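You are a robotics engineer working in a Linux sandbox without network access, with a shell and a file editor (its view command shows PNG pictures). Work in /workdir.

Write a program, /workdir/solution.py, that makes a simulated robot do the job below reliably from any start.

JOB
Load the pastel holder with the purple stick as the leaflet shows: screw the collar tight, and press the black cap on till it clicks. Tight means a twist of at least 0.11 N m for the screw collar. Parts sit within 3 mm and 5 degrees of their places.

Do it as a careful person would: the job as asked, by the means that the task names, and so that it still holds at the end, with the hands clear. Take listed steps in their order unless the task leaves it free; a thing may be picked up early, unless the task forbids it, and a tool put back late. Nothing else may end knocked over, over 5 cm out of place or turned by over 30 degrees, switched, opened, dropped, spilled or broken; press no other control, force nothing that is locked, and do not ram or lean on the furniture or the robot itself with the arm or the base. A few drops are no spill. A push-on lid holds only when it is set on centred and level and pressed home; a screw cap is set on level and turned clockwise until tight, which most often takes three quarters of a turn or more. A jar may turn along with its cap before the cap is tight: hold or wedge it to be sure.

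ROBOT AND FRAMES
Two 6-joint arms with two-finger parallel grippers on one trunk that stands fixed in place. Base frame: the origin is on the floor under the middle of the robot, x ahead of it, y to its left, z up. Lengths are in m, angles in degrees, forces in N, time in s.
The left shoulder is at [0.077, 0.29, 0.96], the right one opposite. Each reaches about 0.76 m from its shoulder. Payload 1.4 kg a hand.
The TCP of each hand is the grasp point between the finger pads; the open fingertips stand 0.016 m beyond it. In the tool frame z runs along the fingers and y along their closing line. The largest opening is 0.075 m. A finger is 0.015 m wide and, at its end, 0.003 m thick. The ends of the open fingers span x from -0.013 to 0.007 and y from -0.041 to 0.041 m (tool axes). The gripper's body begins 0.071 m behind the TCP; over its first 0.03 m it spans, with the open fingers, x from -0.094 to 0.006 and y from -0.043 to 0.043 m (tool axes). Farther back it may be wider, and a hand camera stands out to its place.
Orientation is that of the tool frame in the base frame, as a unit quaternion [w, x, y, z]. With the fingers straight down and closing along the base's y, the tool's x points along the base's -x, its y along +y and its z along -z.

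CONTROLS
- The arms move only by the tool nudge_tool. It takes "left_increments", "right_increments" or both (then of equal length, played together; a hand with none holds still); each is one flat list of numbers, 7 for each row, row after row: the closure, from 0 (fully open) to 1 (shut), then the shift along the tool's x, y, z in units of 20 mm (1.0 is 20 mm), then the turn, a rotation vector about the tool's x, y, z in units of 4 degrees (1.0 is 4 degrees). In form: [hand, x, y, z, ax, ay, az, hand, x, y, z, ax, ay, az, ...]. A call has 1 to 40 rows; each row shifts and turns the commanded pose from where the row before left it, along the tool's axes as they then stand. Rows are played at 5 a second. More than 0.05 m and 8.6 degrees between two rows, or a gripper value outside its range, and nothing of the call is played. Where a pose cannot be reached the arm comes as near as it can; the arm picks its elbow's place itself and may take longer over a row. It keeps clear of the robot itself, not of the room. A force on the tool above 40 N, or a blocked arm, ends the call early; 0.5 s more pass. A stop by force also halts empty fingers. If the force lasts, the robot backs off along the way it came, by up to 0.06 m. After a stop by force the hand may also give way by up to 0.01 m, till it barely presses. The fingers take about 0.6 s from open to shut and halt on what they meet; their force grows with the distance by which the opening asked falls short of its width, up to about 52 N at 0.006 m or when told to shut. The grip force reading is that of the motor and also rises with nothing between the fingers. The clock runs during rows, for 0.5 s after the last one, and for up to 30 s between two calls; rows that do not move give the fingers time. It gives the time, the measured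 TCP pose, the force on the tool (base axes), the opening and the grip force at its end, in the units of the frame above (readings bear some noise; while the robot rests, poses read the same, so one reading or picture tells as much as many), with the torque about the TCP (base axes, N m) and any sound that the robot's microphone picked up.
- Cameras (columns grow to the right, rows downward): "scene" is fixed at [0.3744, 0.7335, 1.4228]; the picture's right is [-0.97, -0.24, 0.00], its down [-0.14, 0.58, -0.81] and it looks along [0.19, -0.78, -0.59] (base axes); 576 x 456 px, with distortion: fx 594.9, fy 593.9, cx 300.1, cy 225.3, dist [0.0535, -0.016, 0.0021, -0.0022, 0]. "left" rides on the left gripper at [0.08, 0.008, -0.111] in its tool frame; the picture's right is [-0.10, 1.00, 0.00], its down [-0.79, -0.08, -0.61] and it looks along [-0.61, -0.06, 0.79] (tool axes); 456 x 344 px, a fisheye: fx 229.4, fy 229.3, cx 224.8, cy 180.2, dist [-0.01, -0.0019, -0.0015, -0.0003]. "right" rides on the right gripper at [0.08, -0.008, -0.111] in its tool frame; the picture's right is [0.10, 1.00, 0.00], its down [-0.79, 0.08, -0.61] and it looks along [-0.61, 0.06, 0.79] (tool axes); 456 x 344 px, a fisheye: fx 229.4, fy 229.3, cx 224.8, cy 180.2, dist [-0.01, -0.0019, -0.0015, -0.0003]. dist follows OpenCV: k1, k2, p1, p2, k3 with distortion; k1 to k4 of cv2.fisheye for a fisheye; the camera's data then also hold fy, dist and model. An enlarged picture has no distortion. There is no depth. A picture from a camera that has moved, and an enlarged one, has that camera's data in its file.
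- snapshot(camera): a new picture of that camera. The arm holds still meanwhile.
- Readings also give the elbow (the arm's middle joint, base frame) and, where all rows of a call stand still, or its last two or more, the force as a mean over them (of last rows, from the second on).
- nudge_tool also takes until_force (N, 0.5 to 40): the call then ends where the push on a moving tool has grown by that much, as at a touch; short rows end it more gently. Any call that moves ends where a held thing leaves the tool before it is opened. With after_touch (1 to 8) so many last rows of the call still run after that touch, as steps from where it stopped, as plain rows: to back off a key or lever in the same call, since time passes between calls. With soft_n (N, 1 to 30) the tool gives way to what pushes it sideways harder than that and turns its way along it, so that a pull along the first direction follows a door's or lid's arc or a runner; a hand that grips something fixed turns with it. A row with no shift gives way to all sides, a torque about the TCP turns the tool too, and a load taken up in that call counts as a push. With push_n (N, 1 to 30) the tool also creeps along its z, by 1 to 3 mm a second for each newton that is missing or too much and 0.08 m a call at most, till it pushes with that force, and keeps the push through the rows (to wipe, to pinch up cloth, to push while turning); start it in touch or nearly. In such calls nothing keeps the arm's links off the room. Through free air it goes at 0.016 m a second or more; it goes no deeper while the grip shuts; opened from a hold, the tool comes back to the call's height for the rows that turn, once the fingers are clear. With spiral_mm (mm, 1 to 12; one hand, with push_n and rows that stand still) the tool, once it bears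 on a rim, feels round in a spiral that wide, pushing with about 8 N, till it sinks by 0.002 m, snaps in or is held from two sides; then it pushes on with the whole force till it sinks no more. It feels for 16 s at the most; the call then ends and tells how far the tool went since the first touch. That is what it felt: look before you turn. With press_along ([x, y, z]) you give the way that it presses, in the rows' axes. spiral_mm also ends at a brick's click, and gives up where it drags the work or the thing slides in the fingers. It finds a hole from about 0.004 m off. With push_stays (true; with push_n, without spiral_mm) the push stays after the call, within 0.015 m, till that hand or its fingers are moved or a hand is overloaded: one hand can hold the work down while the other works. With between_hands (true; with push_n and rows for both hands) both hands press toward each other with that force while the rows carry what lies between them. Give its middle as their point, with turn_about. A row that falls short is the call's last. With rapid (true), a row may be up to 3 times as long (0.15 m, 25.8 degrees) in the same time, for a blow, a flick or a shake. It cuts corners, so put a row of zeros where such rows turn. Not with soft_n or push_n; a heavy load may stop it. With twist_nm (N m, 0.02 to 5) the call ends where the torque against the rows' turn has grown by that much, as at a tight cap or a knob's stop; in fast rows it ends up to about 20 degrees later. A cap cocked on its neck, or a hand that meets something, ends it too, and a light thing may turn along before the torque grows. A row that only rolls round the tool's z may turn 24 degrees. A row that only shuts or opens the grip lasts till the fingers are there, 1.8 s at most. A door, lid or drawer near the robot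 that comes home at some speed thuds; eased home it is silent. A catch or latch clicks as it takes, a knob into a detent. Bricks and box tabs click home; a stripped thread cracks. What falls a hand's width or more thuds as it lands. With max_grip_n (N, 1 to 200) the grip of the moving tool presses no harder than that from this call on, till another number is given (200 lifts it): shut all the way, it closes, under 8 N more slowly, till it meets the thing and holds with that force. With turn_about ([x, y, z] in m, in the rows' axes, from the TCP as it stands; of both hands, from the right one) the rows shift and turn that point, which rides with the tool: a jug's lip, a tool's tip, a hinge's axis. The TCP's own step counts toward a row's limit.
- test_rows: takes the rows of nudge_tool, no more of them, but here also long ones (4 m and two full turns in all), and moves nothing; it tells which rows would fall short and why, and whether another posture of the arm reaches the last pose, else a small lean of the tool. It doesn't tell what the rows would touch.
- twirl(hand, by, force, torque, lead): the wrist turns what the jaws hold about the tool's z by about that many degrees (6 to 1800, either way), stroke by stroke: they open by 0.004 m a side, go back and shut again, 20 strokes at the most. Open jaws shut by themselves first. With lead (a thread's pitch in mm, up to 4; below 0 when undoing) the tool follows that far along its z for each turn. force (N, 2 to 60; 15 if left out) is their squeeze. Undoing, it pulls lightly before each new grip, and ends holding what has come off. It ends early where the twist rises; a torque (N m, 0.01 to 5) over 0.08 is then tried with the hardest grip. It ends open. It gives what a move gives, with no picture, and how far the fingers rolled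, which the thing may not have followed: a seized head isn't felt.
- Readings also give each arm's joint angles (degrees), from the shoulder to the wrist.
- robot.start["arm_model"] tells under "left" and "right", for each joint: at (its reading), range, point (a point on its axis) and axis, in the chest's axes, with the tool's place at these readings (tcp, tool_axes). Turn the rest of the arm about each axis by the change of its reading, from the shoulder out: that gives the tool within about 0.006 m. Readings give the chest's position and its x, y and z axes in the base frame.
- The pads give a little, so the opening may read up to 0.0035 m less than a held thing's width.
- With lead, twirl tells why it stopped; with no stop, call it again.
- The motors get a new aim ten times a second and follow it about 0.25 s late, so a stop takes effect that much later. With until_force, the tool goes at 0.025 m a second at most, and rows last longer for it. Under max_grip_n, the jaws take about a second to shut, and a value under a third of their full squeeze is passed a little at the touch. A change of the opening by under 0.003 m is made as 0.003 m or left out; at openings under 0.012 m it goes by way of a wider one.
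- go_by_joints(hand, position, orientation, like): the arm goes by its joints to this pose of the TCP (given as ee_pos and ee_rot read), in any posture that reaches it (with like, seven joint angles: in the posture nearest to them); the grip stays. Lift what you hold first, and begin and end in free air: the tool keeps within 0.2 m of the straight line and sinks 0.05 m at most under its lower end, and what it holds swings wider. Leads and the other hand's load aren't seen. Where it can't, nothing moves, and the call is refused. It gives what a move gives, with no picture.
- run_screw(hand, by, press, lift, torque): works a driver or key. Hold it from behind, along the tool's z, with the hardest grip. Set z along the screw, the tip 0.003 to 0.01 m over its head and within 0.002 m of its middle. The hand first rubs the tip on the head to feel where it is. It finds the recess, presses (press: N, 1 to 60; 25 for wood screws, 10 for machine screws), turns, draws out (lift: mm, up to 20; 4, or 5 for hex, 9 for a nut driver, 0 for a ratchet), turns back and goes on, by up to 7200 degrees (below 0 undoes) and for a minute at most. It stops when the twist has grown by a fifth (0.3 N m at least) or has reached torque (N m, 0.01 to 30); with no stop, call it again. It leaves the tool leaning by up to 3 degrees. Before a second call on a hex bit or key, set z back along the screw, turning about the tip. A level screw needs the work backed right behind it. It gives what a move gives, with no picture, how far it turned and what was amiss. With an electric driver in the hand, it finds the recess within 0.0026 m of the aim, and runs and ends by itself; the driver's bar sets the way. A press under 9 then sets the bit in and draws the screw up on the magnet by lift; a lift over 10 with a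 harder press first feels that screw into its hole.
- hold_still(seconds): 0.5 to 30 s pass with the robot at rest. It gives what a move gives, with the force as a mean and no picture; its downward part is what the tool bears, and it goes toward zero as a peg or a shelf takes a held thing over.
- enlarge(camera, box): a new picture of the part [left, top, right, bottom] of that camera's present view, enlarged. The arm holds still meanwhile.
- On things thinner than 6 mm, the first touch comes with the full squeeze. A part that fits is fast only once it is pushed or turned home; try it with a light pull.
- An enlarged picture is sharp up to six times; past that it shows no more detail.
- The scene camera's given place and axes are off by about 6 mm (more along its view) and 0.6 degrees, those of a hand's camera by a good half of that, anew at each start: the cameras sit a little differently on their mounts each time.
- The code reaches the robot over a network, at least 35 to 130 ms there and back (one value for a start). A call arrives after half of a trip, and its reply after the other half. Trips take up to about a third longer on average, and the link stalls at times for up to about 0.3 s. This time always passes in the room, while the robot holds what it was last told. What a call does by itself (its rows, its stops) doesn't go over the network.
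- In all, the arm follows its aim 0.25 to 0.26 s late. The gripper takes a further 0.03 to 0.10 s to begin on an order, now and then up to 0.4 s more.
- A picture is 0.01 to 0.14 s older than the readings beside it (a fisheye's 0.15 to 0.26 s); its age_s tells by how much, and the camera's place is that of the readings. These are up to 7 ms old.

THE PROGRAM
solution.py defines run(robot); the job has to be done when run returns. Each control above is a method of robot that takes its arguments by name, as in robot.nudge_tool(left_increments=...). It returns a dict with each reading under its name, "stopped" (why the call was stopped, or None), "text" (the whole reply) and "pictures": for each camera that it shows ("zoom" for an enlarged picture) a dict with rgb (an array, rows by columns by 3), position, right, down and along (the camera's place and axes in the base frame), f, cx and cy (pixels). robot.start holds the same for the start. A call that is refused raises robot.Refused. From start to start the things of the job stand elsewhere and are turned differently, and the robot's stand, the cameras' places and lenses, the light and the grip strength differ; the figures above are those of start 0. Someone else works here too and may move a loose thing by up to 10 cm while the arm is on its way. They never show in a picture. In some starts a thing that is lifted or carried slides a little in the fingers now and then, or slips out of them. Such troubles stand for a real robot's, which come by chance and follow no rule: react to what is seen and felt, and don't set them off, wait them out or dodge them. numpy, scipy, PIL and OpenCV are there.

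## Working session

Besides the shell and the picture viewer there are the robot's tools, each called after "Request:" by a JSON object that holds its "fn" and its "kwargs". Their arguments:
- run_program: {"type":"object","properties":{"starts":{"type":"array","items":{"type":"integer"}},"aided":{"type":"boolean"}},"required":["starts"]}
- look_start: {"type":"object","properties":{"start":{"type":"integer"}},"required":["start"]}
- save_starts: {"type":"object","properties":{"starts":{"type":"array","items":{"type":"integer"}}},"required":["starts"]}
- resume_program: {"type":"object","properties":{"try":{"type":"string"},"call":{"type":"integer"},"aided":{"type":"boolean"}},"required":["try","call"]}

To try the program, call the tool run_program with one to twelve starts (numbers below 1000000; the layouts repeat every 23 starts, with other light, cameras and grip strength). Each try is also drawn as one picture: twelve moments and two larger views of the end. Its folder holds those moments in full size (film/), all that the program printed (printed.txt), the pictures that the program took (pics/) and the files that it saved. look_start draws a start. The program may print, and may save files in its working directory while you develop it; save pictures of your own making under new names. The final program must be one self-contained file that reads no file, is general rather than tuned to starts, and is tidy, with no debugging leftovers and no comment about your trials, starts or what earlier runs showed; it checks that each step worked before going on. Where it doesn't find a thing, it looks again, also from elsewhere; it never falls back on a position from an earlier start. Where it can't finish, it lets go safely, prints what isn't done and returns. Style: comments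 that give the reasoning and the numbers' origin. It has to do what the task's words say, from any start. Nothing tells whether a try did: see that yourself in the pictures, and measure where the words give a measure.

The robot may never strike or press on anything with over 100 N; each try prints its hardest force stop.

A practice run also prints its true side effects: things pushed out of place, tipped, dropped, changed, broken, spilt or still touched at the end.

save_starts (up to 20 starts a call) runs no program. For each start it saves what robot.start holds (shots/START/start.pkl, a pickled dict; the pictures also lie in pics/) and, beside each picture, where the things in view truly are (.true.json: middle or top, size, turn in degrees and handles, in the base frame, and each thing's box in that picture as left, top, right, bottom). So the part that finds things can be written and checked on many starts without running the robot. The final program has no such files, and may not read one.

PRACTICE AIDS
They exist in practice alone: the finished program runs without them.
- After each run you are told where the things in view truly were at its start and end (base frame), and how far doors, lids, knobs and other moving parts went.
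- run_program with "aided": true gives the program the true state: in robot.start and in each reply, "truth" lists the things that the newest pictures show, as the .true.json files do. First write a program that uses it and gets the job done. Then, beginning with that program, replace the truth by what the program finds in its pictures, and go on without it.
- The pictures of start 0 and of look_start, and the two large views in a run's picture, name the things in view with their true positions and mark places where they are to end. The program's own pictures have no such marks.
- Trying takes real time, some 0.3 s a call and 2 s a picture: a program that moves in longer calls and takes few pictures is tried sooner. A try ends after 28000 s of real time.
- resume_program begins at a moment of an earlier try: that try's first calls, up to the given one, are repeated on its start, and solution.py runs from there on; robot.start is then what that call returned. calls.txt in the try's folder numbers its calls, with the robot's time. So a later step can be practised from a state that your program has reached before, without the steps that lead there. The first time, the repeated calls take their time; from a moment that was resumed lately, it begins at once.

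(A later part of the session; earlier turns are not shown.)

```bash
cd /workdir; cat src/d_arm.py
```

```text
# ---------------------------------------------------------------- cameras and arms

class Errors:
    """A linear Kalman filter for the errors of a camera's place and of the arm that carries it."""

    def __init__(self, mean, sd):
        self.x, self.cov = np.array(mean, float), np.diag(np.square(sd))

    def learn(self, B, noise, found, info):
        """found: the twist from the predicted to the fitted camera; info: what the edges gave."""
        S = B @ self.cov @ B.T + noise
        gain = self.cov @ B.T @ np.linalg.inv(S)
        self.x = self.x + gain @ found
        self.cov = self.cov - gain @ (S - np.linalg.inv(np.linalg.inv(S) + info)) @ gain.T


JOINTS = [0, 1, 3, 4, 5, 6]  # of the seven listed angles, the third never moves
SHOULDER, ELBOW, PITCH, SWIVEL = 1, 2, 3, 4
STIFFNESS = np.array([80, 80, 80, 10, 10, 10])  # N m per radian: the torque read against a joint's lag
MID_POSTURE = np.array([30, 35, 75, 45, 90, 0]) * DEG
OPEN = 0.075


class Arm:
    """Kinematics, calibration and motion of one arm. Poses are true ones unless called 'read'."""

    def __init__(self, rig, hand):
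        self.rig, self.hand = rig, hand
        start = rig.reply
        model = start['arm_model'][hand]
        chest = pose(Rotation.from_matrix(np.array(start['chest axes']).T).as_matrix(), start['chest position'])
        self.zero = np.radians(model['at'])[JOINTS]
        self.axes = unit(np.array(model['axis'])[JOINTS]) @ chest[:3, :3].T
        self.points = apply(chest, np.array(model['point'])[JOINTS])
        self.limits = np.radians(model['range'])[JOINTS]
        self.home = chest @ pose(Rotation.from_matrix(np.array(model['tool_axes']).T).as_matrix(), model['tcp'])
        self.base = self.points[0]
        self.side = np.sign(self.base[1])
        # Columns: per joint an offset, a gain, a bow, a sag under load and a backlash; then the
        # base's place and lean, the two long links' lengths and the camera's mount.
        self.errors = Errors(
            np.r_[np.zeros(18), np.array([0, 0, 0.15, 1, 0.5, 0]) * DEG,
                  np.array([0.2, 0.1, 0.03, 0.03, 0.09, 0.07]) * DEG, np.zeros(13)],
            np.r_[[2 * DEG] * 6, [0.015] * 6, [0.01] * 6, np.array([0.01, 0.2, 0.3, 0.7, 0.7, 0.3]) * DEG,
                  [0.03 * DEG] * 6, [15 * MM] * 3, [1 * DEG] * 2, [2 * MM] * 2,
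                  2.5 * MM, 2.5 * MM, 5.5 * MM, [0.3 * DEG] * 3])
        self.command = self.read_pose()
        self.closure = float(np.clip(1 - self.opening / OPEN, 0, 1))
        self.sense = np.zeros(6)  # the way each joint last moved
        self.drag = np.array([0.3, 1.3, 0.9, 0.8, 0.65, 0.55]) * DEG  # the lag of a moving joint
        self.overshoot = np.zeros(6)  # how far the last fine strokes ended from their aim

    def reading(self, name):
        return self.rig.reply[f'{self.hand}_{name}']

    @property
    def opening(self):
        return self.reading('opening')

    def read_pose(self):
        w, x, y, z = self.reading('ee_rot')
        return pose(Rotation.from_quat([x, y, z, w]).as_matrix(), self.reading('ee_pos'))

    def read_joints(self):
        """The angles, refined by the tool's position, which is read five times as finely."""
        q = np.radians(self.reading('joint angles'))[JOINTS]
        T, J, _ = self.forward(q)
        miss = twist_between(T, self.read_pose())
        W = np.r_[[1 / (0.1 * MM)] * 3, [1 / (0.05 * DEG)] * 3]
        A = J * W[:, None]
        return q + np.linalg.solve(A.T @ A + np.eye(6) / (0.05 * DEG) ** 2, A.T @ (W * miss))

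    def forward(self, q):
        """The read pose at these angles, its Jacobian and a point on each joint's axis."""
        R, p = np.eye(3), np.zeros(3)
        axes, points = np.empty((6, 3)), np.empty((6, 3))
        for j in range(6):
            axes[j], points[j] = R @ self.axes[j], R @ self.points[j] + p
            R = R @ rot(self.axes[j] * (q[j] - self.zero[j]))
            p = points[j] - R @ self.points[j]
        T = pose(R, p) @ self.home
        return T, np.vstack([np.cross(axes, T[:3, 3] - points).T, axes.T]), points

    def rates(self, q, point):
        """How a point of the tool frame moves per radian of each joint."""
        T, J, _ = self.forward(q)
        return J[:3] + np.cross(J[3:].T, T[:3, :3] @ point).T

    def error_rates(self, q, sense):
        """The tool's twist per unit of each of the arm's errors."""
        T, J, points = self.forward(q)
        # Weights (N) of upper arm, forearm, wrist and hand, at their middles: only their ratios matter.
        loads = [(15, (points[1] + points[2]) / 2, 1), (10, (points[2] + points[3]) / 2, 2),
                 (5, points[4], 3), (8, T[:3, 3] - 0.11 * T[:3, 2], 5)]
        moment = np.array([sum(w * np.cross(UP, at - points[j]) @ J[3:, j] for w, at, last in loads if last >= j)
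                           for j in range(6)])
        off = q - MID_POSTURE
        lean = [np.r_[np.cross(e, T[:3, 3] - self.base), e] for e in np.eye(3)[:2]]
        links = [np.r_[unit(points[j + 1] - points[j]), 0, 0, 0] for j in (1, 2)]
        return np.hstack([J, J * off, J * off ** 2, J * moment, -J * sense, np.eye(6)[:, :3],
                          np.array(lean + links).T])

    def error(self, q, sense):
        return self.error_rates(q, sense) @ self.errors.x[:-6]

    def tool(self):
        """Where the tool truly is."""
        return twisted(self.read_pose(), self.error(self.read_joints(), self.sense))

    def solve(self, read, seed):
        """Joint angles for a read pose, or None."""
        q = np.array(seed, float)
        weight = np.array([1, 1, 1, 0.2, 0.2, 0.2])
        for _ in range(25):
            T, J, _ = self.forward(q)
            miss = twist_between(T, read) * weight
            if norm(miss) < 0.02 * MM:
                return q
            J = J * weight[:, None]
            step = J.T @ np.linalg.solve(J @ J.T + 1e-5 * np.eye(6), miss)
            q = np.clip(q + step * min(1, 0.5 / np.abs(step).max()), *self.limits.T)
        return None

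    def postures(self, reads):
        """Joint angles for many read poses (n x 4 x 4) at once, in closed form; NaN where too far.

        The first joint turns a plane that holds the wrist's middle; three joints bend in that plane.
        """
        up = self.axes[0] * np.sign(self.axes[0][2])
        out = unit(flat(self.points[5] - self.base))
        frame = np.array([out, np.cross(up, out), up])
        wrist_home = self.points[4] + self.axes[4] * ((self.points[5] - self.points[4]) @ self.axes[4])
        reads = np.concatenate([reads, [self.home]])
        wrist = (reads[:, :3, :3] @ apply(inverse(self.home), wrist_home) + reads[:, :3, 3] - self.base) @ frame.T
        yaw = np.arctan2(wrist[:, 1], wrist[:, 0])
        R = Rotation.from_rotvec(-yaw[:, None] * UP).as_matrix() @ frame @ reads[:, :3, :3]
        pitch, swivel = np.arctan2(R[:, 2, 2], R[:, 0, 2]), np.arcsin(np.clip(R[:, 1, 2], -1, 1))
        hinge = np.cos(pitch)[:, None] * R[:, 2] - np.sin(pitch)[:, None] * R[:, 0]
        roll = -np.arctan2(hinge[:, 1], hinge[:, 0])
        shoulder, elbow, knuckle = ((self.points[1:4] - self.base) @ frame.T) @ [1, 0, 1j]  # in the plane
        wrist = np.hypot(wrist[:, 0], wrist[:, 1]) + 1j * wrist[:, 2]
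        span = wrist - np.exp(1j * (pitch - pitch[-1])) * (wrist[-1] - knuckle) - shoulder
        upper, fore, far = abs(elbow - shoulder), abs(knuckle - elbow), np.abs(span)
        with np.errstate(invalid='ignore'):
            lift = np.angle(span) + np.arccos((far ** 2 + upper ** 2 - fore ** 2) / (2 * far * upper))
            drop = np.angle(span) - np.arccos((far ** 2 + fore ** 2 - upper ** 2) / (2 * far * fore))
        q = np.stack([yaw, lift, drop - lift, pitch - drop, swivel, roll], 1)
        z = self.home[:3, 2]
        ways = np.array([up, -frame[1], -frame[1], -frame[1], np.cross(z, frame[1]), z])
        q = self.zero + (q[:-1] - q[-1]) * np.sign((ways * self.axes).sum(1))
        middle = self.limits.mean(1)
        return middle + (q - middle + np.pi) % (2 * np.pi) - np.pi

    def strain(self, poses):
        """0 for an easy posture, 1 at 5 degrees from a joint's stop or at a nearly straight elbow."""
        q = self.postures(poses)
        room = np.minimum(q - self.limits[:, 0], self.limits[:, 1] - q) / DEG
        room[:, 2] = np.minimum(room[:, 2], (q[:, 2] / DEG - 25) / 1.5)
        room[:, 4] -= 10  # the wrist locks where this joint nears its stops
        return np.nan_to_num((np.maximum(25 - room.min(1), 0) / 20) ** 2, nan=np.inf)

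    def joints_for(self, T, seed=None, sense=None):
        """Joint angles that truly put the tool at T, or None."""
        sense = self.sense if sense is None else sense
        if seed is None:
            seed = self.postures(T[None])[0]
            if np.isnan(seed).any():
                return None
        for _ in range(2):
            if seed is None:
                return None
            seed = self.solve(twisted(T, -self.error(seed, sense)), seed)
        return seed

    def place_camera(self, view):
        """Corrects a picture of this hand's camera by what is known of the errors."""
        read, tool = self.read_pose(), self.tool()
        mount = self.errors.x[-6:]
        view.T = tool @ inverse(read) @ view.given @ pose(rot(mount[3:]), mount[:3])
        arm = self.error_rates(self.read_joints(), self.sense)
        arm[:3] += np.cross(arm[3:].T, view.eye - tool[:3, 3]).T
        view.rates = np.hstack([arm, block_diag(view.T[:3, :3], view.T[:3, :3])])

    def play(self, reads, **options):
        """Commands these read poses, one a row."""
        for first in range(0, len(reads), 40):
            rows = []
            for T in reads[first:first + 40]:
                step = inverse(self.command) @ T
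                rows += [self.closure, *(step[:3, 3] / 0.02), *(rotvec(step[:3, :3]) / (4 * DEG))]
                self.command = T
            self.rig.call('nudge_tool', **{f'{self.hand}_increments': [float(v) for v in rows]}, **options)
            if self.rig.reply['stopped']:  # the robot then takes the pose that it has as its command
                self.command = self.read_pose()
                break
        return self.rig.reply

    def play_joints(self, path, **options):
        """Commands these joint angles, with rows between where a step would be too long."""
        reads, last = [], self.command
        for q in path:
            T = self.forward(np.clip(q, *self.limits.T))[0]
            reads += between(last, T, 0.045, 8 * DEG)
            last = T
        return self.play(reads, **options)

    def follow(self, path, push=None, ramp=(1, 1)):
        """Takes the joints along the path, each led by the lag that its friction causes.

        Without a push, the lead is taken back at the end, so that friction holds each joint in place.
        A push (force, point in the tool frame) is made by stretching each joint's spring by its
        share: a mere shift of the command would push sideways as much as ahead.
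        """
        path = np.array([self.read_joints(), *path])
        ahead = np.minimum(np.arange(len(path) - 1) + 4, len(path) - 1)
        travel = path[ahead] - path[np.maximum(ahead - 4, 0)]
        ways = np.where(np.abs(travel) > 0.1 * DEG, np.sign(travel), 0)
        for way in ways:
            self.sense = np.where(way, way, self.sense)
        commands = list(path[1:] + ways * self.drag)
        if push is None:
            return self.play_joints(commands + commands[-1:] + [path[-1]] * 2)
        force, point = push
        commands = [command + share * self.rates(q, point).T @ force / STIFFNESS
                    for command, q, share in zip(commands, path[1:], np.linspace(*ramp, len(commands)))]
        return self.play_joints(commands + commands[-1:])

    def press(self, push, start, end):
        """Changes the push from one share of it to another, from where the tool now is."""
        return self.follow([self.read_joints()] * 4, push, (start, end))

    def relax(self):
        self.play_joints([self.read_joints()] * 3)

    def line(self, *targets, step=0.012, turn=4 * DEG):
        """Joint angles along straight lines through the targets."""
        last, q, path = self.tool(), self.read_joints(), []
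        sense = self.sense
        for target in targets:
            end = self.joints_for(target, q)
            if end is not None:
                sense = np.where(np.abs(end - q) > 0.1 * DEG, np.sign(end - q), sense)
            for T in between(last, target, step, turn):
                q = self.joints_for(T, q, sense)
                if q is None:
                    raise Trouble(f'the {self.hand} arm cannot reach {T[:3, 3].round(3)}')
                path.append(q)
            last = target
        return path

    def move(self, *targets, **pace):
        return self.follow(self.line(*targets, **pace))

    def aim(self, tip, goal, within):
        """Brings the tip (a point in the tool frame) onto the arc on which the shoulder alone
        lowers it to the goal. Returns the miss that is left.

        Small steps of many joints end in stick-slip jumps of millimetres. A single joint that backs
        off by a degree and comes again repeats to 0.1 degrees, and friction holds the others.
        """
        for attempt in range(7):
            q, at = self.read_joints(), apply(self.tool(), tip)
            rates = self.rates(q, tip)
            arc = rates[:, SHOULDER] / rates[2, SHOULDER]
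            miss = norm(at + arc * (goal[2] - at[2]) - goal)
            if miss < within * (1 + 0.15 * attempt) or attempt == 6:
                return miss
            # The wrist's pitch moves the tip in and out, unless the hand is level; then the elbow does.
            reach = PITCH if norm(np.cross(arc, rates[:, PITCH])) > 0.12 else ELBOW
            used = [SHOULDER, reach, SWIVEL]
            step, way = np.zeros(6), np.zeros(6)
            step[used] = np.linalg.solve(rates[:, used], goal - at)
            for joint in used[1:]:
                if abs(step[joint]) * norm(np.cross(arc, rates[:, joint])) > 0.4 * within:
                    way[joint] = -np.sign(rates[2, joint]) if abs(rates[2, joint]) > 0.05 else 1.0
            gap = -step[SHOULDER] * rates[2, SHOULDER]
            step *= np.abs(way)
            if gap < 3 * MM:  # the stroke would end too near the goal's height
                step[SHOULDER] = (5 * MM - gap) / rates[2, SHOULDER]
            lead = self.drag * np.where(way, way, np.sign(step))
            end = q + step + lead - np.abs(way) * self.overshoot
            back = np.where(way, q + way * (np.minimum(way * step, 0) - 0.8 * DEG) - lead, end)
            self.play_joints([back] * 3 + [(back + end) / 2] + [end] * 3)
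            self.sense = np.where(lead, np.sign(lead), self.sense)
            self.overshoot += 0.6 * np.abs(way) * np.clip(self.read_joints() - q - step, -DEG, DEG)
            self.relax()

    def sink(self, tip, height):
        """Lowers the tip by the shoulder alone, with 5 N at most. Returns how far it stays too high."""
        q = self.read_joints()
        down = np.eye(6)[SHOULDER] / -self.rates(q, tip)[2, SHOULDER]  # angles per metre
        left = apply(self.tool(), tip)[2] - height
        asked, most = 0.0, left + 8 * MM
        while left > 1 * MM and asked < most:
            steps = np.linspace(asked, min(asked + max(left, 2 * MM), most), 2 + int(left / (2.5 * MM)))
            asked = steps[-1]
            self.sense[SHOULDER] = np.sign(down[SHOULDER])
            self.play_joints([q + np.sign(down) * self.drag + down * d for d in (*steps, asked)])
            left = apply(self.tool(), tip)[2] - height
        self.relax()
        return left

    def grip(self, opening, force=None, rows=3):
        self.closure = float(np.clip(1 - opening / OPEN, 0, 1))
        self.play([self.command] * rows, **({'max_grip_n': force} if force else {}))

    def solids(self):
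        """The hand and the forearm, where they are."""
        points = self.forward(self.read_joints())[2]
        forearm = pose(swing(UP, points[3] - points[2]), points[2])
        return hand_solids(self.opening, self.tool()) + [Thing(FOREARM, forearm)]


def between(A, B, step, turn):
    """Poses on the straight way from A (left out) to B."""
    twist = twist_between(A, B)
    count = max(1, int(np.ceil(max(norm(twist[:3]) / step, norm(twist[3:]) / turn))))
    return [twisted(A, twist * k / count) for k in range(1, count + 1)]


class Rig:
    """The robot's two arms and three cameras."""

    def __init__(self, robot):
        self.robot, self.reply = robot, robot.start
        self.arms = {hand: Arm(self, hand) for hand in ('left', 'right')}
        self.scene_errors = Errors(np.zeros(6), [10 * MM] * 3 + [0.6 * DEG] * 3)
        self.lenses = {name: View(picture) for name, picture in robot.start['pictures'].items()}
        self.mounts = {hand: inverse(arm.read_pose()) @ self.lenses[hand].given for hand, arm in self.arms.items()}
        self.board = None

    def call(self, name, **arguments):
        self.reply = getattr(self.robot, name)(**arguments)

    def errors(self, camera):
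        return self.arms[camera].errors if camera in self.arms else self.scene_errors

    def place(self, camera, view):
        if camera in self.arms:
            self.arms[camera].place_camera(view)
            view.noise = spread(0.25 * MM, 0.05 * DEG)
        else:
            view.T, view.rates = twisted(view.given, self.scene_errors.x), np.eye(6)
            view.noise = spread(0.02 * MM, 0.002 * DEG)
        view.camera = camera
        view.cov = view.rates @ self.errors(camera).cov @ view.rates.T + view.noise
        view.screens = [s for arm in self.arms.values() for s in arm.solids() if s.gap(view.eye) > 5 * MM]
        return view

    def lens(self, camera):
        """The camera as it stands now, without a new picture."""
        view = self.lenses[camera]
        if camera in self.arms:
            view.given = self.arms[camera].read_pose() @ self.mounts[camera]
        return self.place(camera, view)

    def look(self, camera):
        return self.place(camera, View(self.robot.snapshot(camera=camera)['pictures'][camera]))

    def look_at(self, camera, point, width):
        """An enlarged picture, that wide (m) at the point, but at most six times enlarged."""
        lens = self.lens(camera)
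        half = min(max(width / 2 * lens.focal[0] / norm(point - lens.eye), 38), 160)
        middle = np.clip(lens.project(point), half, lens.size - half)
        frame = [int(round(v)) for v in (*(middle - half), *(middle + half))]
        return self.place(camera, View(self.robot.enlarge(camera=camera, box=frame)['pictures']['zoom']))

    def calibrate(self, view, things=()):
        """Learns the camera's errors from the board's outline in this picture."""
        predicted = view.T.copy()
        doubt = np.sqrt(np.trace(view.cov[3:, 3:]) + np.trace(view.cov[:3, :3]) / 0.3 ** 2) * view.focal[0]
        reaches = np.geomspace(np.clip(2 * doubt, 4, 40), 3, 4)
        info, count = locate_camera(view, lambda eye: board_edges(self.board, eye), wood_step, reaches, things)
        if count >= 25:
            self.errors(view.camera).learn(view.rates, view.noise, twist_between(predicted, view.T), info)
            view.cov = np.linalg.inv(np.linalg.inv(view.cov) + info)
        else:
            view.T = predicted
        return count

    def calibrate_mount(self, hand):
        """Learns where the camera sits on its hand from the open fingers' outlines."""
        arm = self.arms[hand]
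        tool = arm.tool()
        view = self.look_at(hand, tool[:3, 3] - 0.006 * tool[:3, 2], 0.125)
        rates, noise = view.rates.copy(), spread(0.2 * MM, 0.02 * DEG)
        rates[:, :-6] = 0
        view.cov = rates @ arm.errors.cov @ rates.T + noise
        predicted = view.T.copy()
        info, count = locate_camera(view, lambda eye: finger_edges(tool, arm.opening), dark_step,
                                    (40, 20, 10, 5, 3), screened=False)
        if count >= 30:
            arm.errors.learn(rates, noise, twist_between(predicted, view.T), info)
        return count
```

```bash
cd /workdir; cat src/e_plan.py
```

```text
# ---------------------------------------------------------------- planning

# How high on each part it is held (m from its middle): the fingers must stay clear of what it goes into.
HOLD_HEIGHT = {COLLET: 0.008, STICK: 0.016, COLLAR: -0.002, CAP: 0.004}
PAD = 0.008       # the part's axis passes this far beyond the TCP, half way to the fingertips
SPARE = 0.018     # the fingers come with this much more opening than the part is wide
LEANS = np.radians(np.arange(-135, 136, 7.5))
SPINS = np.radians(np.arange(0, 360, 10))


def grasp_pose(shape, lean, spin=0.0):
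    """The tool in the part's frame."""
    return pose(tool_axes(spin, lean), HOLD_HEIGHT[shape] * UP) @ pose(np.eye(3), -PAD * UP)


GRASPS = {shape: np.array([[grasp_pose(shape, lean, spin) for spin in SPINS] for lean in LEANS])
          for shape in HOLD_HEIGHT}


def way_out(T):
    """The way off a part: between back along the fingers and straight up."""
    return unit(1.5 * UP - T[..., :3, 2])


def pose_costs(arm, poses, opening, obstacles, ways, least=2 * MM):
    """The cost of each tool pose, by the arm's strain and the hand's clearance there and on its ways out."""
    costs = np.zeros(len(poses))
    stations = [poses.copy() for _ in range(3)]
    for station, distance in zip(stations, (0, 0.02, 0.04)):
        station[:, :3, 3] += distance * ways
        costs = np.maximum(costs, arm.strain(station))
    solids = hand_solids(opening)
    tips, rest = solids[:2], solids[2:]
    for station, share in zip(stations, (1, 0, 0)):
        for group, needed, ample in ((rest, 6 * MM, 16 * MM), (tips, least, least + 4 * MM)):
            costs[costs > 1] = np.inf
            live = np.isfinite(costs)
            if live.any():
                gaps = clearance(station[live], group, obstacles)
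                costs[live] += np.where(gaps < needed, np.inf, share * 0.3 * np.maximum(ample - gaps, 0) / (ample - needed))
    return costs


def grasp_costs(arm, part, obstacles, upward=False):
    """The cost of each grasp (by lean and spin) on the part where it is."""
    poses = (part.T @ GRASPS[part.shape]).reshape(-1, 4, 4)
    ways = UP if upward else way_out(poses)
    costs = pose_costs(arm, poses, 2 * part.shape.radius + SPARE, obstacles, ways)
    # A tilted closing line drags the part along its support; a steady wrist is easier on the eye.
    costs += (poses[:, 2, 1] / np.sin(35 * DEG)) ** 2 + 0.1 * (1 - poses[:, :3, 1] @ np.cross(UP, unit(flat(part.at - arm.base))))
    return costs.reshape(len(LEANS), len(SPINS))


def route(arm, goal, solids, obstacles):
    """Joint angles on a clear way to the goal: both ends are raised by the shoulder as far as needed."""
    start, end = arm.read_joints(), arm.joints_for(goal)
    if end is None:
        raise Trouble(f'the {arm.hand} arm cannot reach {goal[:3, 3].round(3)}')
    back = np.eye(6)[1] * np.sign(arm.forward(start)[1][2, 1])
    pace = np.array([3.5, 3.5, 4, 6, 6, 7]) * DEG
    best = None
    for first, second in sorted(np.ndindex(5, 5), key=sum):
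        corners = [start, start + back * first * 7 * DEG, end + back * second * 7 * DEG, end]
        path = [q for a, b in zip(corners, corners[1:])
                for q in np.linspace(a, b, 1 + int(np.ceil(np.abs((b - a) / pace).max())))[1:]]
        fine = np.array([start, *path])
        fine = np.stack([fine[:-1], (fine[:-1] + fine[1:]) / 2], 1).reshape(-1, 6)
        gaps = clearance(np.array([twisted(arm.forward(q)[0], arm.error(q, arm.sense)) for q in (*fine, end)]),
                         solids, obstacles)
        # The arm strays by up to 2 cm under way; near its ends the way may be as tight as they are.
        count = np.arange(len(gaps))
        wanted = np.minimum(0.025, np.minimum(gaps[0] + 0.002 * count, gaps[-1] + 0.002 * count[::-1]))
        shortfall = (wanted - gaps).max()
        if best is None or shortfall < best[0] - 0.002:
            best = shortfall, path, gaps.min() - min(gaps[0], gaps[-1], 0.008)
        if shortfall < 0.001:
            break
    if best[2] < -0.001:
        raise Trouble(f'the {arm.hand} arm finds no clear way to {goal[:3, 3].round(3)}')
    return best[1] or [end]


def viewpoint(arm, point, obstacles, heading, distance, dip):
    """A tool pose whose camera sees the point from about this heading, distance and dip, well clear of all."""
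    poses, costs = [], []
    for turn in np.radians(np.arange(-90, 91, 15)):
        for further in (0, 0.03, 0.06, 0.1):
            for steeper in np.radians([-20, -10, 0, 10, 20]):
                for above in np.radians([10, 25]):  # how far above the picture's middle, clear of the fingers
                    sight = np.cos(dip + steeper) * level(heading + turn) - np.sin(dip + steeper) * UP
                    R = tool_axes(heading + turn, 52 * DEG - (dip + steeper) + above)
                    poses.append(pose(R, point - (distance + further) * sight - R @ arm.rig.mounts[arm.hand][:3, 3]))
                    costs.append(abs(turn) + 8 * further + abs(steeper) + 0.3 * above)
    poses = np.array(poses)
    costs = np.array(costs) + np.where(arm.strain(poses) < 0.8, arm.strain(poses), np.inf)
    order = [i for i in np.argsort(costs) if np.isfinite(costs[i])]
    for i in order:
        eye = apply(poses[i], arm.rig.mounts[arm.hand][:3, 3])
        if (clearance(poses[i:i + 1], hand_solids(OPEN), obstacles)[0] > 0.03
                and not any(o.hides(point[None], eye)[0] for o in obstacles if o.gap(point) > 0.012)):
            return poses[i]
    return None
```

```bash
cd /workdir; cat src/f_job.py
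```

```text
# ---------------------------------------------------------------- the job

# The height of each part's middle over the barrel's: the cup is 16 mm deep, the collet's floor 3 mm
# thick, the collar's shoulder comes down on the collet and the cap on the collar's shoulder.
SEATS = {BARREL: 0.0, COLLET: 0.0505, STICK: 0.067, COLLAR: 0.060, CAP: 0.0865}
THREAD = 0.0045   # the collar rests this much higher before it is screwed down
TURNS = 3         # at the thread's pitch of 1.5 mm
# Where each part's close fit begins: its height on the part, and the part whose top it meets there.
FITS = {COLLET: (-0.014, BARREL), STICK: (-0.0275, COLLET), COLLAR: (0.0045, STICK), CAP: (-0.018, COLLAR)}
GRIP_FORCE = {COLLET: 20, STICK: 12, COLLAR: 25, CAP: 20}
EXACT = spread(0.01 * MM, 0.001 * DEG)


class Job:
    def __init__(self, robot):
        self.rig = Rig(robot)
        self.arms = self.rig.arms
        self.loose = {}               # the parts that lie about, where they were last seen
        self.seated = {BARREL: 0.0}   # the parts in the holder, with their heights
        self.held = {}                # for an arm, its part in the tool frame

    # ------------------------------------------------------------ the room

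    def other(self, arm):
        return self.arms['left' if arm.hand == 'right' else 'right']

    def on_axis(self, shape, height):
        return standing(shape, apply(self.rig.board, SOCKET + (BARREL.half + height) * UP))

    def stack(self):
        return {shape: self.on_axis(shape, height) for shape, height in self.seated.items()}

    def fixtures(self):
        board = self.rig.board
        return ([Thing(shape, board) for shape in (BOARD, BLOCK, RACK, LEAFLET)]
                + [standing(STICK, p) for p in apply(board, RACK_STICKS)])

    def around(self, but=None):
        """All that stands around the holder."""
        return self.fixtures() + [part for shape, part in self.loose.items() if shape is not but]

    def things(self, but=None):
        return self.around(but) + list(self.stack().values())

    def floor(self, point):
        """The height of the mat or the board under the point."""
        local = apply(inverse(self.rig.board), point)
        return BOARD_Z if (np.abs(local[:2]) < BOARD_HALF).all() else TABLE_Z

    def load(self, arm):
        """The hand and what it holds, in the tool frame."""
        return hand_solids(arm.opening) + ([self.held[arm]] if arm in self.held else [])

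    def travel(self, arm, goal):
        arm.follow(route(arm, goal, self.load(arm), self.things() + self.other(arm).solids()))

    def park(self, arm):
        goal = pose(tool_axes(-0.2 * arm.side, 20 * DEG), arm.base + [0.28, 0.03 * arm.side, 0.04])
        if norm(arm.tool()[:3, 3] - goal[:3, 3]) > 0.03:
            self.travel(arm, goal)

    def orient(self, arm):
        """Corrects what is known of the arm's errors by the board's outline, as seen from here."""
        held = [part.moved(a.tool()) for a, part in self.held.items()]
        self.rig.calibrate(self.rig.look(arm.hand), self.things()[1:] + held)

    # ------------------------------------------------------------ planning

    def put_costs(self, arm, shape):
        return grasp_costs(arm, self.on_axis(shape, SEATS[shape] + 0.006), self.around(shape), upward=True)

    def plan(self, part):
        """The arm, its grasp on the part and where the part goes: (grasp there, None) for the holder,
        or (grasp there, part) where it must first be laid down turned, to be grasped anew.
        """
        shape, arms = part.shape, list(self.arms.values())
        obstacles = self.things(shape)
        puts = np.array([self.put_costs(arm, shape) + 0.1 * np.abs(LEANS - 35 * DEG)[:, None] for arm in arms])
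        takes = np.array([grasp_costs(arm, part, obstacles) for arm in arms])

        def best(takes, goals):
            total = takes.min(2) + goals.min(2)
            a, k = np.unravel_index(total.argmin(), total.shape)
            return total[a, k], arms[a], GRASPS[shape][k, takes[a, k].argmin()], GRASPS[shape][k, goals[a, k].argmin()]

        plans = [(*best(takes, puts), None)]
        if plans[0][0] > 1.5:
            for rest in self.resting_places(shape, obstacles):
                lays = np.array([grasp_costs(arm, rest, obstacles) for arm in arms])
                cost, *plan = best(takes, lays)
                plans.append((cost + 1.0 + 2 * best(lays, puts)[0], *plan, rest))
        cost, *plan = min(plans, key=lambda plan: plan[0])
        if not np.isfinite(cost):
            raise Trouble(f'no hand can take the {shape.name} where it is')
        return plan

    def resting_places(self, shape, obstacles):
        """The part lying in each direction on the two free spots that are easiest to reach."""
        spots = [apply(self.rig.board, [x, y, 0]) for x in (-0.16, -0.07, -0.02) for y in np.arange(-0.17, 0.18, 0.04)]
        spots = [flat(p) + (self.floor(p) + shape.radius) * UP for p in spots]
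        spots = [p for p in spots if min(o.gap(p) for o in obstacles[1:]) > 0.055]
        for arm in self.arms.values():
            if spots:
                spot = min(spots, key=lambda p: abs(norm(flat(p - arm.base)) - 0.36) + 0.2 * abs(p[1] - arm.base[1]))
                for heading in np.radians(np.arange(0, 360, 45)):
                    yield standing(shape, spot, level(heading))

    # ------------------------------------------------------------ taking

    def approach(self, arm, T, point):
        """Brings the tool down to T, with that point of the tool frame placed to a millimetre."""
        arm.move(shifted(T, 0.03 * way_out(T)), shifted(T, 0.008 * way_out(T)), step=0.008)
        arm.aim(point, apply(T, point), 1.0 * MM)
        arm.sink(point, apply(T, point)[2])

    def take(self, arm, part, grasp):
        """Picks the part up; False if it is not as it was last seen or the fingers miss it."""
        shape = part.shape
        T = part.T @ grasp
        arm.closure = 0.0
        self.park(self.other(arm))
        self.travel(arm, shifted(T, 0.045 * way_out(T)))
        found = self.confirm(arm, part)
        if found is None or norm(found.at - part.at) > 0.012 or angle(found.axis, part.axis) > 12 * DEG:
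            return False
        T = shifted(turned(T, swing(part.axis, found.axis), part.at), found.at - part.at)
        arm.closure = 1 - (2 * shape.radius + SPARE) / OPEN
        self.approach(arm, T, PAD * UP)
        arm.grip(0, GRIP_FORCE[shape], rows=6)
        held = found.moved(inverse(arm.tool()))
        # The pads have centred it and set it square to the closing line.
        self.held[arm] = standing(shape, held.at * [1, 0, 1], held.axis * [1, 0, 1])
        del self.loose[shape]
        if self.holds(arm):
            arm.move(shifted(arm.tool(), 0.04 * UP))
        return self.holds(arm)

    def holds(self, arm):
        """Whether the fingers still stand as wide as the part; the pads give by up to 3.5 mm."""
        return -4 * MM < arm.opening - 2 * self.held[arm].shape.radius < 1.5 * MM

    def let_go(self, arm):
        shape = self.held.pop(arm).shape
        arm.grip(2 * shape.radius + 0.006, rows=2)
        arm.grip(2 * shape.radius + SPARE, rows=1)
        T = arm.tool()
        arm.move(shifted(T, 0.05 * way_out(T)), step=0.008)

    def holding_pose(self, arm, near, point, goal, axis):
        """The tool pose, turned like near, that has the held part along the axis and a point of it at the goal."""
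        T = turned(near, swing(self.held[arm].moved(near).axis, axis), near[:3, 3])
        return shifted(T, goal - apply(T, point))

    def lay(self, arm, rest, grasp):
        """Lays the held part down."""
        middle = self.held[arm].at
        T = self.holding_pose(arm, rest.T @ grasp, middle, rest.at, rest.axis)
        self.travel(arm, shifted(T, 0.04 * UP))
        self.orient(arm)
        arm.move(shifted(T, 0.008 * UP))
        arm.sink(middle, rest.at[2] - 0.5 * MM)
        self.loose[rest.shape] = self.held[arm].moved(arm.tool())
        self.let_go(arm)

    # ------------------------------------------------------------ putting

    def observe(self, arm, point, heading):
        """Sends the other hand to look at the point across this heading."""
        helper = self.other(arm)
        spot = viewpoint(helper, point, self.things() + arm.solids(), heading - helper.side * 90 * DEG, 0.22, 25 * DEG)
        helper.closure = 0.0
        self.travel(helper, spot)
        self.orient(helper)

    def pair(self, arm, point, width):
        """Both hands' enlarged pictures of the point. What is fitted to them is placed as this arm has it."""
        views = [self.rig.look_at(a.hand, point, width) for a in (arm, self.other(arm))]
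        views[0].cov = EXACT
        views[1].cov = views[1].cov + spread(2 * MM, 0.3 * DEG)
        return views

    def stack_cov(self, stack):
        """The parts stray together with the barrel's foot, and each a little within its play."""
        foot = stack[BARREL].end(-1)
        ride = np.vstack([np.block([[np.eye(3), np.cross(np.eye(3), part.at - foot).T], [np.zeros((3, 3)), np.eye(3)]])
                          for part in stack.values()])
        play = [spread(0.3 * MM, (1.5 if shape is STICK else 0.5) * DEG) for shape in stack]
        return ride @ spread(3 * MM, 0.7 * DEG) @ ride.T + block_diag(*play)

    def gauge(self, arm):
        """Measures the held part and the holder under it. Returns the holder's parts."""
        tool, stack = arm.tool(), self.stack()
        part = self.held[arm].moved(tool)
        low, high = stack[BARREL].end(1) - 0.02 * UP, part.end(1)
        views = self.pair(arm, (low + high) / 2, high[2] - low[2] + 0.02)
        R = block_diag(tool[:3, :3], tool[:3, :3])
        in_hand = R @ np.diag(np.r_[2 * MM, 0.7 * MM, 2 * MM, 1 * DEG, 3 * DEG, 1 * DEG] ** 2) @ R.T
        shares = fit_things(views, [part, *stack.values()], block_diag(in_hand, self.stack_cov(stack)), 0.01)
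        self.held[arm] = part.moved(inverse(tool))
        return stack

    def insert(self, arm, grasp):
        """Sets the held part in or on the holder and lets go; False if it will not go on or is lost."""
        shape = self.held[arm].shape
        near = self.on_axis(shape, SEATS[shape]).T @ grasp
        height, mate = FITS[shape]

        def hover(stack, gap):
            top = max((part.end(1) for part in stack.values()), key=lambda p: p[2])
            return self.holding_pose(arm, near, self.held[arm].end(-1), top + gap * UP, UP)

        stack = self.stack()
        self.travel(arm, hover(stack, 0.03))
        arm.move(hover(stack, 0.012))
        self.orient(arm)
        self.observe(arm, stack[mate].end(1), azimuth(near[:3, 2] - near[:3, 0]))
        for attempt in range(5):
            if not self.holds(arm):
                return False
            stack = self.gauge(arm)
            held = self.held[arm]
            tip, mouth = held.at + height * held.axis, stack[mate].end(1)
            if angle(held.moved(arm.tool()).axis, UP) > 3 * DEG:
                arm.move(hover(stack, 0.010), step=0.004)
                continue
            if shape in (COLLAR, CAP):  # these first pass over the stick, with 4 mm or more of room
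                arm.aim(held.end(-1), stack[STICK].end(1), 1.2 * MM)
                arm.sink(held.end(-1), stack[STICK].end(1)[2] - 0.003)
                arm.move(self.holding_pose(arm, near, tip, mouth + 0.006 * UP, UP), step=0.003)
            arm.aim(tip, mouth, 0.4 * MM)
            if arm.sink(tip, mouth[2] - 0.005) < 2 * MM:
                break
            arm.move(hover(stack, 0.010), step=0.004)
        else:
            return False
        # On down, till it is nearly seated or the fingers nearly touch the holder.
        seat = stack[BARREL].at + (SEATS[shape] + (THREAD if shape is COLLAR else 0)) * UP
        T = self.holding_pose(arm, near, held.at, flat(mouth) + seat[2] * UP, UP)
        room = arm.tool()[2, 3] - T[2, 3]
        for gap in np.arange(1 * MM, room - 1 * MM, 1 * MM):
            if clearance(shifted(T, gap * UP)[None], hand_solids(arm.opening), stack.values())[0] > 1.5 * MM:
                arm.move(shifted(T, gap * UP), step=0.003)
                break
        self.let_go(arm)
        self.seated[shape] = SEATS[shape] + (THREAD if shape is COLLAR else 0)
        return True

    def fit(self, shape):
        """Takes the part from wherever it is into the holder."""
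        for attempt in range(8):
            part = self.find(shape)
            arm, grasp, goal_grasp, rest = self.plan(part)
            if not self.take(arm, part, grasp):
                if arm in self.held:
                    self.let_go(arm)
            elif rest is not None:
                self.lay(arm, rest, goal_grasp)
            elif self.insert(arm, goal_grasp):
                return
        raise Trouble(f'the {shape.name} is not in the holder')

    # ------------------------------------------------------------ screwing

    def collar_pose(self, heading, lean):
        return self.stack()[COLLAR].T @ grasp_pose(COLLAR, lean, heading)

    def sweep(self, leans, most):
        """The arm and lean that can turn the collar farthest, with the first and last heading."""
        headings = np.radians(np.arange(110, -111, -5))
        options = []
        for arm in self.arms.values():
            for lean in leans:
                poses = np.array([self.collar_pose(heading, lean) for heading in headings])
                costs = pose_costs(arm, poses, TURNING_OPENING, self.around(), way_out(poses))
                for first, last in zip(*np.triu_indices(len(headings), 3)):
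                    span = headings[first] - headings[last]
                    if span <= most + DEG:
                        options.append((0.3 * costs[first:last + 1].max() - span, arm, lean, headings[first], headings[last]))
        cost, *best = min(options, key=lambda option: option[0])
        if not np.isfinite(cost):
            raise Trouble('no hand can turn the collar')
        return best

    def grip_collar(self, arm, heading, lean):
        T = self.collar_pose(heading, lean)
        arm.aim(PAD * UP, apply(T, PAD * UP) - 0.004 * UP, 1.5 * MM)
        arm.grip(0, 200, rows=2)

    def screw(self):
        arm, lean, first, last = self.sweep(np.radians([35, 45]), 115 * DEG)
        self.park(self.other(arm))
        arm.closure = 1 - TURNING_OPENING / OPEN
        for heading in (last, first):
            T = self.collar_pose(heading, lean)
            self.travel(arm, shifted(T, 0.05 * way_out(T)))
            self.orient(arm)
        arc = np.linspace(first, last, 2 + int((first - last) / (5 * DEG)))
        strokes = int(np.ceil(1.08 * TURNS * 2 * np.pi / (first - last)))
        push = (-9 * UP, PAD * UP)
        for stroke in range(strokes):
            arm.move(*[self.collar_pose(h, lean) for h in (arc[::-1] if stroke else arc[:1])], turn=7 * DEG)
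            arm.grip(0, 200, rows=2)
            arm.press(push, 0.25, 1)
            arm.follow(arm.line(*[self.collar_pose(h, lean) for h in arc[1:]], turn=6 * DEG), push)
            arm.press(push, 0.75, 0)
            arm.grip(TURNING_OPENING, rows=1)
            self.seated[COLLAR] = max(self.seated[COLLAR] - THREAD / strokes, SEATS[COLLAR])
        T = arm.tool()
        arm.move(shifted(T, 0.03 * way_out(T)))

    def tighten(self):
        arm, lean, first, last = self.sweep(np.radians([30, 35, 40]), 40 * DEG)
        self.park(self.other(arm))
        arm.closure = 1 - TURNING_OPENING / OPEN
        T = self.collar_pose(first, lean)
        self.travel(arm, shifted(T, 0.04 * way_out(T)))
        twists = []
        for side in (7, 7):
            arm.move(T, step=0.008)
            arm.grip(0, 200, rows=2)
            push = (side * unit(flat(T[:3, 3] - arm.base)) - 20 * UP, PAD * UP)
            arm.press(push, 0.15, 0.6)
            for _ in range(2):
                arm.press(push, 1, 1)
            wedged = arm.tool()
            middle = apply(wedged, PAD * UP)
            axis = unit(middle - self.stack()[BARREL].end(-1))
            arm.follow(arm.line(*[turned(wedged, rot(axis * a), middle) for a in np.linspace(0, last - first, 12)[1:]]), push)
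            twists.append(arm.reading('ft_torque')[2])
            arm.press(push, 0.75, 0)
            arm.grip(TURNING_OPENING, rows=1)
        T = arm.tool()
        arm.move(shifted(T, 0.05 * way_out(T)))
        return twists


TURNING_OPENING = 0.060
```

```bash
cd /workdir; cat dev/dbg.py dev/aid.py; cat dev/t20.py; ls dev dev/out | head -100
```

```text
"""dev harness: concatenates src/*.py, logs calls, checkpoints"""
import glob,pickle,sys,time,os,numpy as np,cv2,copy,types,traceback
def load(src='/workdir/src'):
    m=types.ModuleType('sol'); sys.modules['sol']=m
    code=''.join(open(f).read()+'\n\n' for f in sorted(glob.glob(src+'/*.py')))
    fn='/tmp/sol_cat_%d.py'%os.getuid(); open(fn,'w').write(code)
    exec(compile(code,fn,'exec'),m.__dict__); return m
S=load(); globals().update({k:v for k,v in S.__dict__.items() if not k.startswith('__')})
np.set_printoptions(precision=1,suppress=True,linewidth=220)
SHAPES=['BARREL','COLLET','STICK','COLLAR','CAP','BOARD','BLOCK','RACK','LEAFLET','FINGER_TIP','FINGER_ROOT','FOREARM']
NAMES={BARREL:'holder barrel',COLLET:'collet',STICK:'purple pastel stick',COLLAR:'screw collar',CAP:'holder cap'}
class PK(pickle.Pickler):
    def persistent_id(s,o):
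        if isinstance(o,(Convex,Turned)):
            for n in SHAPES:
                if o is getattr(S,n): return n
            for i,h in enumerate(S.HAND):
                if o is h: return i
        if isinstance(o,Spy): return 'spy'
class UP_(pickle.Unpickler):
    def persistent_load(s,n): return None if n=='spy' else S.HAND[n] if isinstance(n,int) else getattr(S,n)
def dump(o,fn):
    with open(fn,'wb') as f: PK(f).dump(o)
def undump(fn): return UP_(open(fn,'rb')).load()
class Spy:
    def __init__(s,robot,n=0):
        s.r=robot; s.start=robot.start; s.Refused=robot.Refused; s.n=n; s.f=open('log.txt','w'); s.truth={}; s.take(robot.start); s.quiet=False; s.k=0; s.t0=time.time()
    def take(s,r):
        for t in r.get('truth') or []: s.truth[t['name']]=t
    def p(s,*a): print(*a,file=s.f); s.f.flush()
    def __getattr__(s,name):
        def f(**kw):
            r=getattr(s.r,name)(**kw); s.n+=1; s.take(r)
            if 't' in r and (not s.quiet or r['stopped']):
                hs=[h for h in('left','right') if h+'_increments' in kw or kw.get('hand')==h] or ['left','right']
                ex={k:v for k,v in r.items() if not k.startswith(('left_','right_','chest','left joints','right joints','stop')) and k not in('text','t','pictures','truth')}
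                for h in hs: s.p('   #%d t%.0f %s%s'%(s.n,r['t'],h[0],'' if name=='nudge_tool' else ' '+name),np.array(r[h+'_ee_pos'])*1e3,'F',np.array(r.get(h+'_mean force',r[h+'_contact_force'])),'M',r[h+'_ft_torque'],'op %.0f/%.0f'%(r[h+'_opening']*1e3,r[h+'_grasp_force']),('STOP '+r['stopped']) if r['stopped'] else '',ex or '')
            return r
        return f
    def show(s,*names):
        s.p('   TRUE',*['%s %s y%d t%d |'%(n.split()[-1],np.array(t['centre'])*1e3,t['yaw'],t['tilt']) for n,t in s.truth.items() if any(k in n for k in names)])
def draw(view,things,scale=1,others=(),color=(0,0,255)):
    im=cv2.resize(view.rgb[...,::-1].astype(np.uint8),None,fx=scale,fy=scale,interpolation=cv2.INTER_CUBIC)
    for t in things:
        P,_=shown_edges(view,t,(*things,*others))
        for u in view.project(P): cv2.circle(im,tuple(int(round(a*4)) for a in (u+.5)*scale-.5),3,color,-1,cv2.LINE_AA,2)
    return im
def wire(view,things,im=None,color=(0,255,255),scale=1):
    if im is None: im=cv2.resize(view.rgb[...,::-1].astype(np.uint8),None,fx=scale,fy=scale,interpolation=cv2.INTER_CUBIC)
    for t in things:
        if not hasattr(t.shape,'corners'): continue
        C=t.shape.corners; on=np.abs(C@t.shape.planes[:,:3].T+t.shape.planes[:,3])<2e-5
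        for i in range(len(C)):
            for j in range(i):
                if (on[i]&on[j]).sum()>=2:
                    u=(view.project(apply(t.T,np.linspace(C[i],C[j],8)))+.5)*scale-.5
                    if np.abs(u).max()<5000: cv2.polylines(im,[np.round(u*4).astype(np.int32)],False,color,1,cv2.LINE_AA,2)
    return im
def gam(im,g=0.55): return (255*(im/255.)**g).astype(np.uint8)
def last(): return sorted(glob.glob('/workdir/runs/*'))[-1]
def true_thing(t,shape):
    ax=np.cos(t['tilt']*DEG)*UP+np.sin(t['tilt']*DEG)*level(t['yaw']*DEG)
    return standing(shape,np.array(t['centre']),ax)
def slim(view):
    v=copy.copy(view); v.rgb=v.rgb.astype(np.uint8); v.smooth=None; v.__dict__.pop('cache',None); return v
def fat(v):
    v.rgb=v.rgb.astype(np.float32); v.smooth=cv2.GaussianBlur(v.rgb,(0,0),0.7 if v.model else 1.0); return v
def fmt(x):
    if isinstance(x,Thing): return '%s%s%s'%(x.shape.name.split()[-1],x.at*1e3,x.axis*100)
    if isinstance(x,Turned): return x.name
    if isinstance(x,Arm): return x.hand
    if isinstance(x,(float,np.floating)): return '%.4f'%x
    if isinstance(x,np.ndarray): return ('T%s z%s x%s'%(x[:3,3]*1e3,x[:3,2]*100,x[:3,0]*100)) if x.shape==(4,4) else str(x*1e3) if x.size<8 else 'arr'
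    if isinstance(x,(list,tuple)): return '('+', '.join(fmt(y) for y in x)+')'
    if isinstance(x,dict): return fmt(list(x.values()))
    if isinstance(x,View): return 'view'
    return str(x)
def trace(spy,cls,names,after=None):
    for n in names:
        if not hasattr(cls,n): continue
        def mk(n,f):
            def g(self,*a,**k):
                if cls is S.Job: spy.p('>',n,*[fmt(x) for x in a],'#%d'%spy.n)
                t=time.process_time(); r=f(self,*a,**k); spy.p('<' if cls is S.Job else '  <',n,fmt(r),'cpu %.1f'%(time.process_time()-t))
                if after and n in after: after[n](self)
                return r
            return g
        setattr(cls,n,mk(n,getattr(cls,n)))
def hook_fits(spy,save=True):
    f=S.fit_things
    def g(views,things,cov,reach,others=(),**kw):
        big=len(things)>1
        if big and save: spy.k+=1; dump(([slim(v) for v in views],things,cov,reach,others,dict(spy.truth)),'fit%03d.pkl'%spy.k)
        r=f(views,things,cov,reach,others,**kw)
        if big:
            if save: cv2.imwrite('fit%03d.jpg'%spy.k,np.hstack([cv2.resize(draw(v,things),(560,560)) for v in views]))
            spy.p('  FIT',spy.k,r*100)
            for t in things:
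                u=spy.truth.get(NAMES[t.shape]); spy.p('       ',fmt(t),*(['true',np.array(u['centre'])*1e3,u['tilt']] if u else []))
        return r
    S.fit_things=g
def ck(j,name,**extra):
    spy=j.rig.robot; dump((spy.n,j,extra),'ck_%s.pkl'%name); spy.p('CHECKPOINT',name,'call',spy.n)
def unck(robot,fn):
    n,j,extra=undump('/workdir/runs/'+fn); spy=Spy(robot,n) if robot else None; j.rig.robot=spy
    return spy,j
from dbg import *
def aid(spy):
    def find(s,shape):
        s.rig.look('scene')
        if shape not in s.loose or norm(s.loose[shape].at-np.array(spy.truth[NAMES[shape]]['centre']))>0.012:
            s.loose[shape]=true_thing(spy.truth[NAMES[shape]],shape)
        return s.loose[shape]
    def confirm(s,arm,part):
        s.orient(arm); view=s.rig.look_at(arm.hand,part.at,0.075); view.cov=EXACT
        best=None
        for flip in ((1,-1) if abs(part.axis[2])<0.5 else (1,)):
            t=standing(part.shape,part.at,part.axis*flip)
            sh=S.fit_things([view],[t],np.diag(np.r_[4*MM,4*MM,2*MM,[2*DEG]*3]**2),0.01,s.things(part.shape))[0]
            n=len(shown_edges(view,t,s.things(part.shape))[0]); spy.p('  confirm',flip,sh,n,fmt(t))
            if best is None or (sh-0.3)*n>best[0]: best=(sh-0.3)*n,t,sh
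        spy.k+=1; cv2.imwrite('fit%03d.jpg'%spy.k,draw(view,[best[1]])); spy.show(NAMES[part.shape])
        if best[2]<0.35: s.loose.pop(part.shape); return None
        s.loose[part.shape]=best[1]; return best[1]
    S.Job.find=find; S.Job.confirm=confirm
    def shown(s): s.rig.look('scene'); spy.show('collet','purple','collar','cap','barrel','board')
    trace(spy,S.Job,['fit','plan','take','lay','insert','screw','tighten','sweep','press_cap'],{k:shown for k in('insert','screw','tighten','lay','press_cap')})
    trace(spy,S.Arm,['aim','sink']); hook_fits(spy)
def aided_job(robot):
    spy=Spy(robot); aid(spy); j=Job(spy); g=j.rig
    tr=spy.truth
    c=tr['loading board']['centre']; g.board=pose(np.eye(3),[c[0],c[1],BOARD_Z]); B=apply(g.board,SOCKET)
    j.loose={s:true_thing(tr[n],s) for s,n in NAMES.items() if s is not BARREL and n in tr}
    for h in ('left','right'):
        a=g.arms[h]; hd=azimuth(B-a.base)
        spy.p('mount',g.calibrate_mount(h),a.errors.x[-6:-3]*1e3)
        for k,(back,z,dh,lean) in enumerate([(0.2,0.95,-hd,5),(0.15,0.92,-0.4*a.side,20),(0.12,0.90,0.2*a.side,35)]):
            j.travel(a,pose(tool_axes(hd+dh,lean*DEG),flat(B)-back*level(hd)+z*UP))
            v=g.look(h); T=v.T.copy(); spy.p('cal',g.calibrate(v),twist_between(T,v.T)[:3]*1e3,twist_between(T,v.T)[3:]/DEG*10)
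        j.park(a)
    return spy,j
import sys; sys.path.insert(0,'/workdir/dev')
from dbg import *
import json
class R:
    def __init__(s,k): s.start=pickle.load(open(f'/workdir/shots/{k}/start.pkl','rb'))
def truth(k):
    tr={}
    for f in glob.glob(f'/workdir/shots/{k}/pics/*.true.json'):
        d=json.load(open(f))
        for t in (d if isinstance(d,list) else d.get('things',[])): tr[t['name']]=t
    return tr
if __name__=='__main__':
  for k in map(int,sys.argv[1:]):
    j=Job(R(k)); tr=truth(k); c=tr['loading board']['centre']; j.rig.board=pose(np.eye(3),[c[0],c[1],BOARD_Z])
    j.loose={s:true_thing(tr[n],s) for s,n in NAMES.items() if s is not BARREL}
    out=f'{k}: '
    for shape in (COLLET,STICK,COLLAR,CAP):
        p=j.loose[shape]
        for flip in ((1,-1) if abs(p.axis[2])<.5 else (1,)):
            t=time.time()
            try:
                arm,g1,g2,rest=j.plan(standing(shape,p.at,p.axis*flip))
                lean=np.degrees(np.arctan2(g1[2,0]*-1,-g1[2,2]))
                out+='%s %s%+.0f%s (%.0fs) '%(shape.name[-6:],arm.hand[0],lean,' RELAY' if rest else '',time.time()-t)
            except Trouble as e: out+='%s FAIL '%shape.name[-6:]
        del j.loose[shape]; j.seated[shape]=SEATS[shape]
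        if shape is COLLAR:
            for L,m in (([35,45],115),([30,35,40],40)):
                a,l,f,e=j.sweep(np.radians(L),m*DEG); out+='[%s %.0f %.0f..%.0f] '%(a.hand[0],l/DEG,f/DEG,e/DEG)
    print(out,flush=True)
dev:
__pycache__
aid.py
dbg.py
kin.py
list.py
mont.py
out
rig.py
scr.py
src_v1
t1.py
t10.py
t11.py
t12.py
t13.py
t14.py
t15.py
t16.py
t17.py
t18.py
t19.py
t2.py
t20.py
t21.py
t22.py
t3.py
t4.py
t5.py
t6.py
t7.py
t8.py
t9.py
vis.py

dev/out:
a.txt
b.txt
ck_al_collar.pkl
ck_al_collet.pkl
ck_al_purple.pkl
ck_collar_on.pkl
ck_scr0.pkl
ck_scr1.pkl
ck_scr10.pkl
ck_scr11.pkl
ck_scr12.pkl
ck_scr2.pkl
ck_scr3.pkl
ck_scr4.pkl
ck_scr5.pkl
ck_scr6.pkl
ck_scr7.pkl
ck_scr8.pkl
ck_scr9.pkl
ck_wedge.pkl
m.png
m0.png
m1.png
m2.png
m3.png
```

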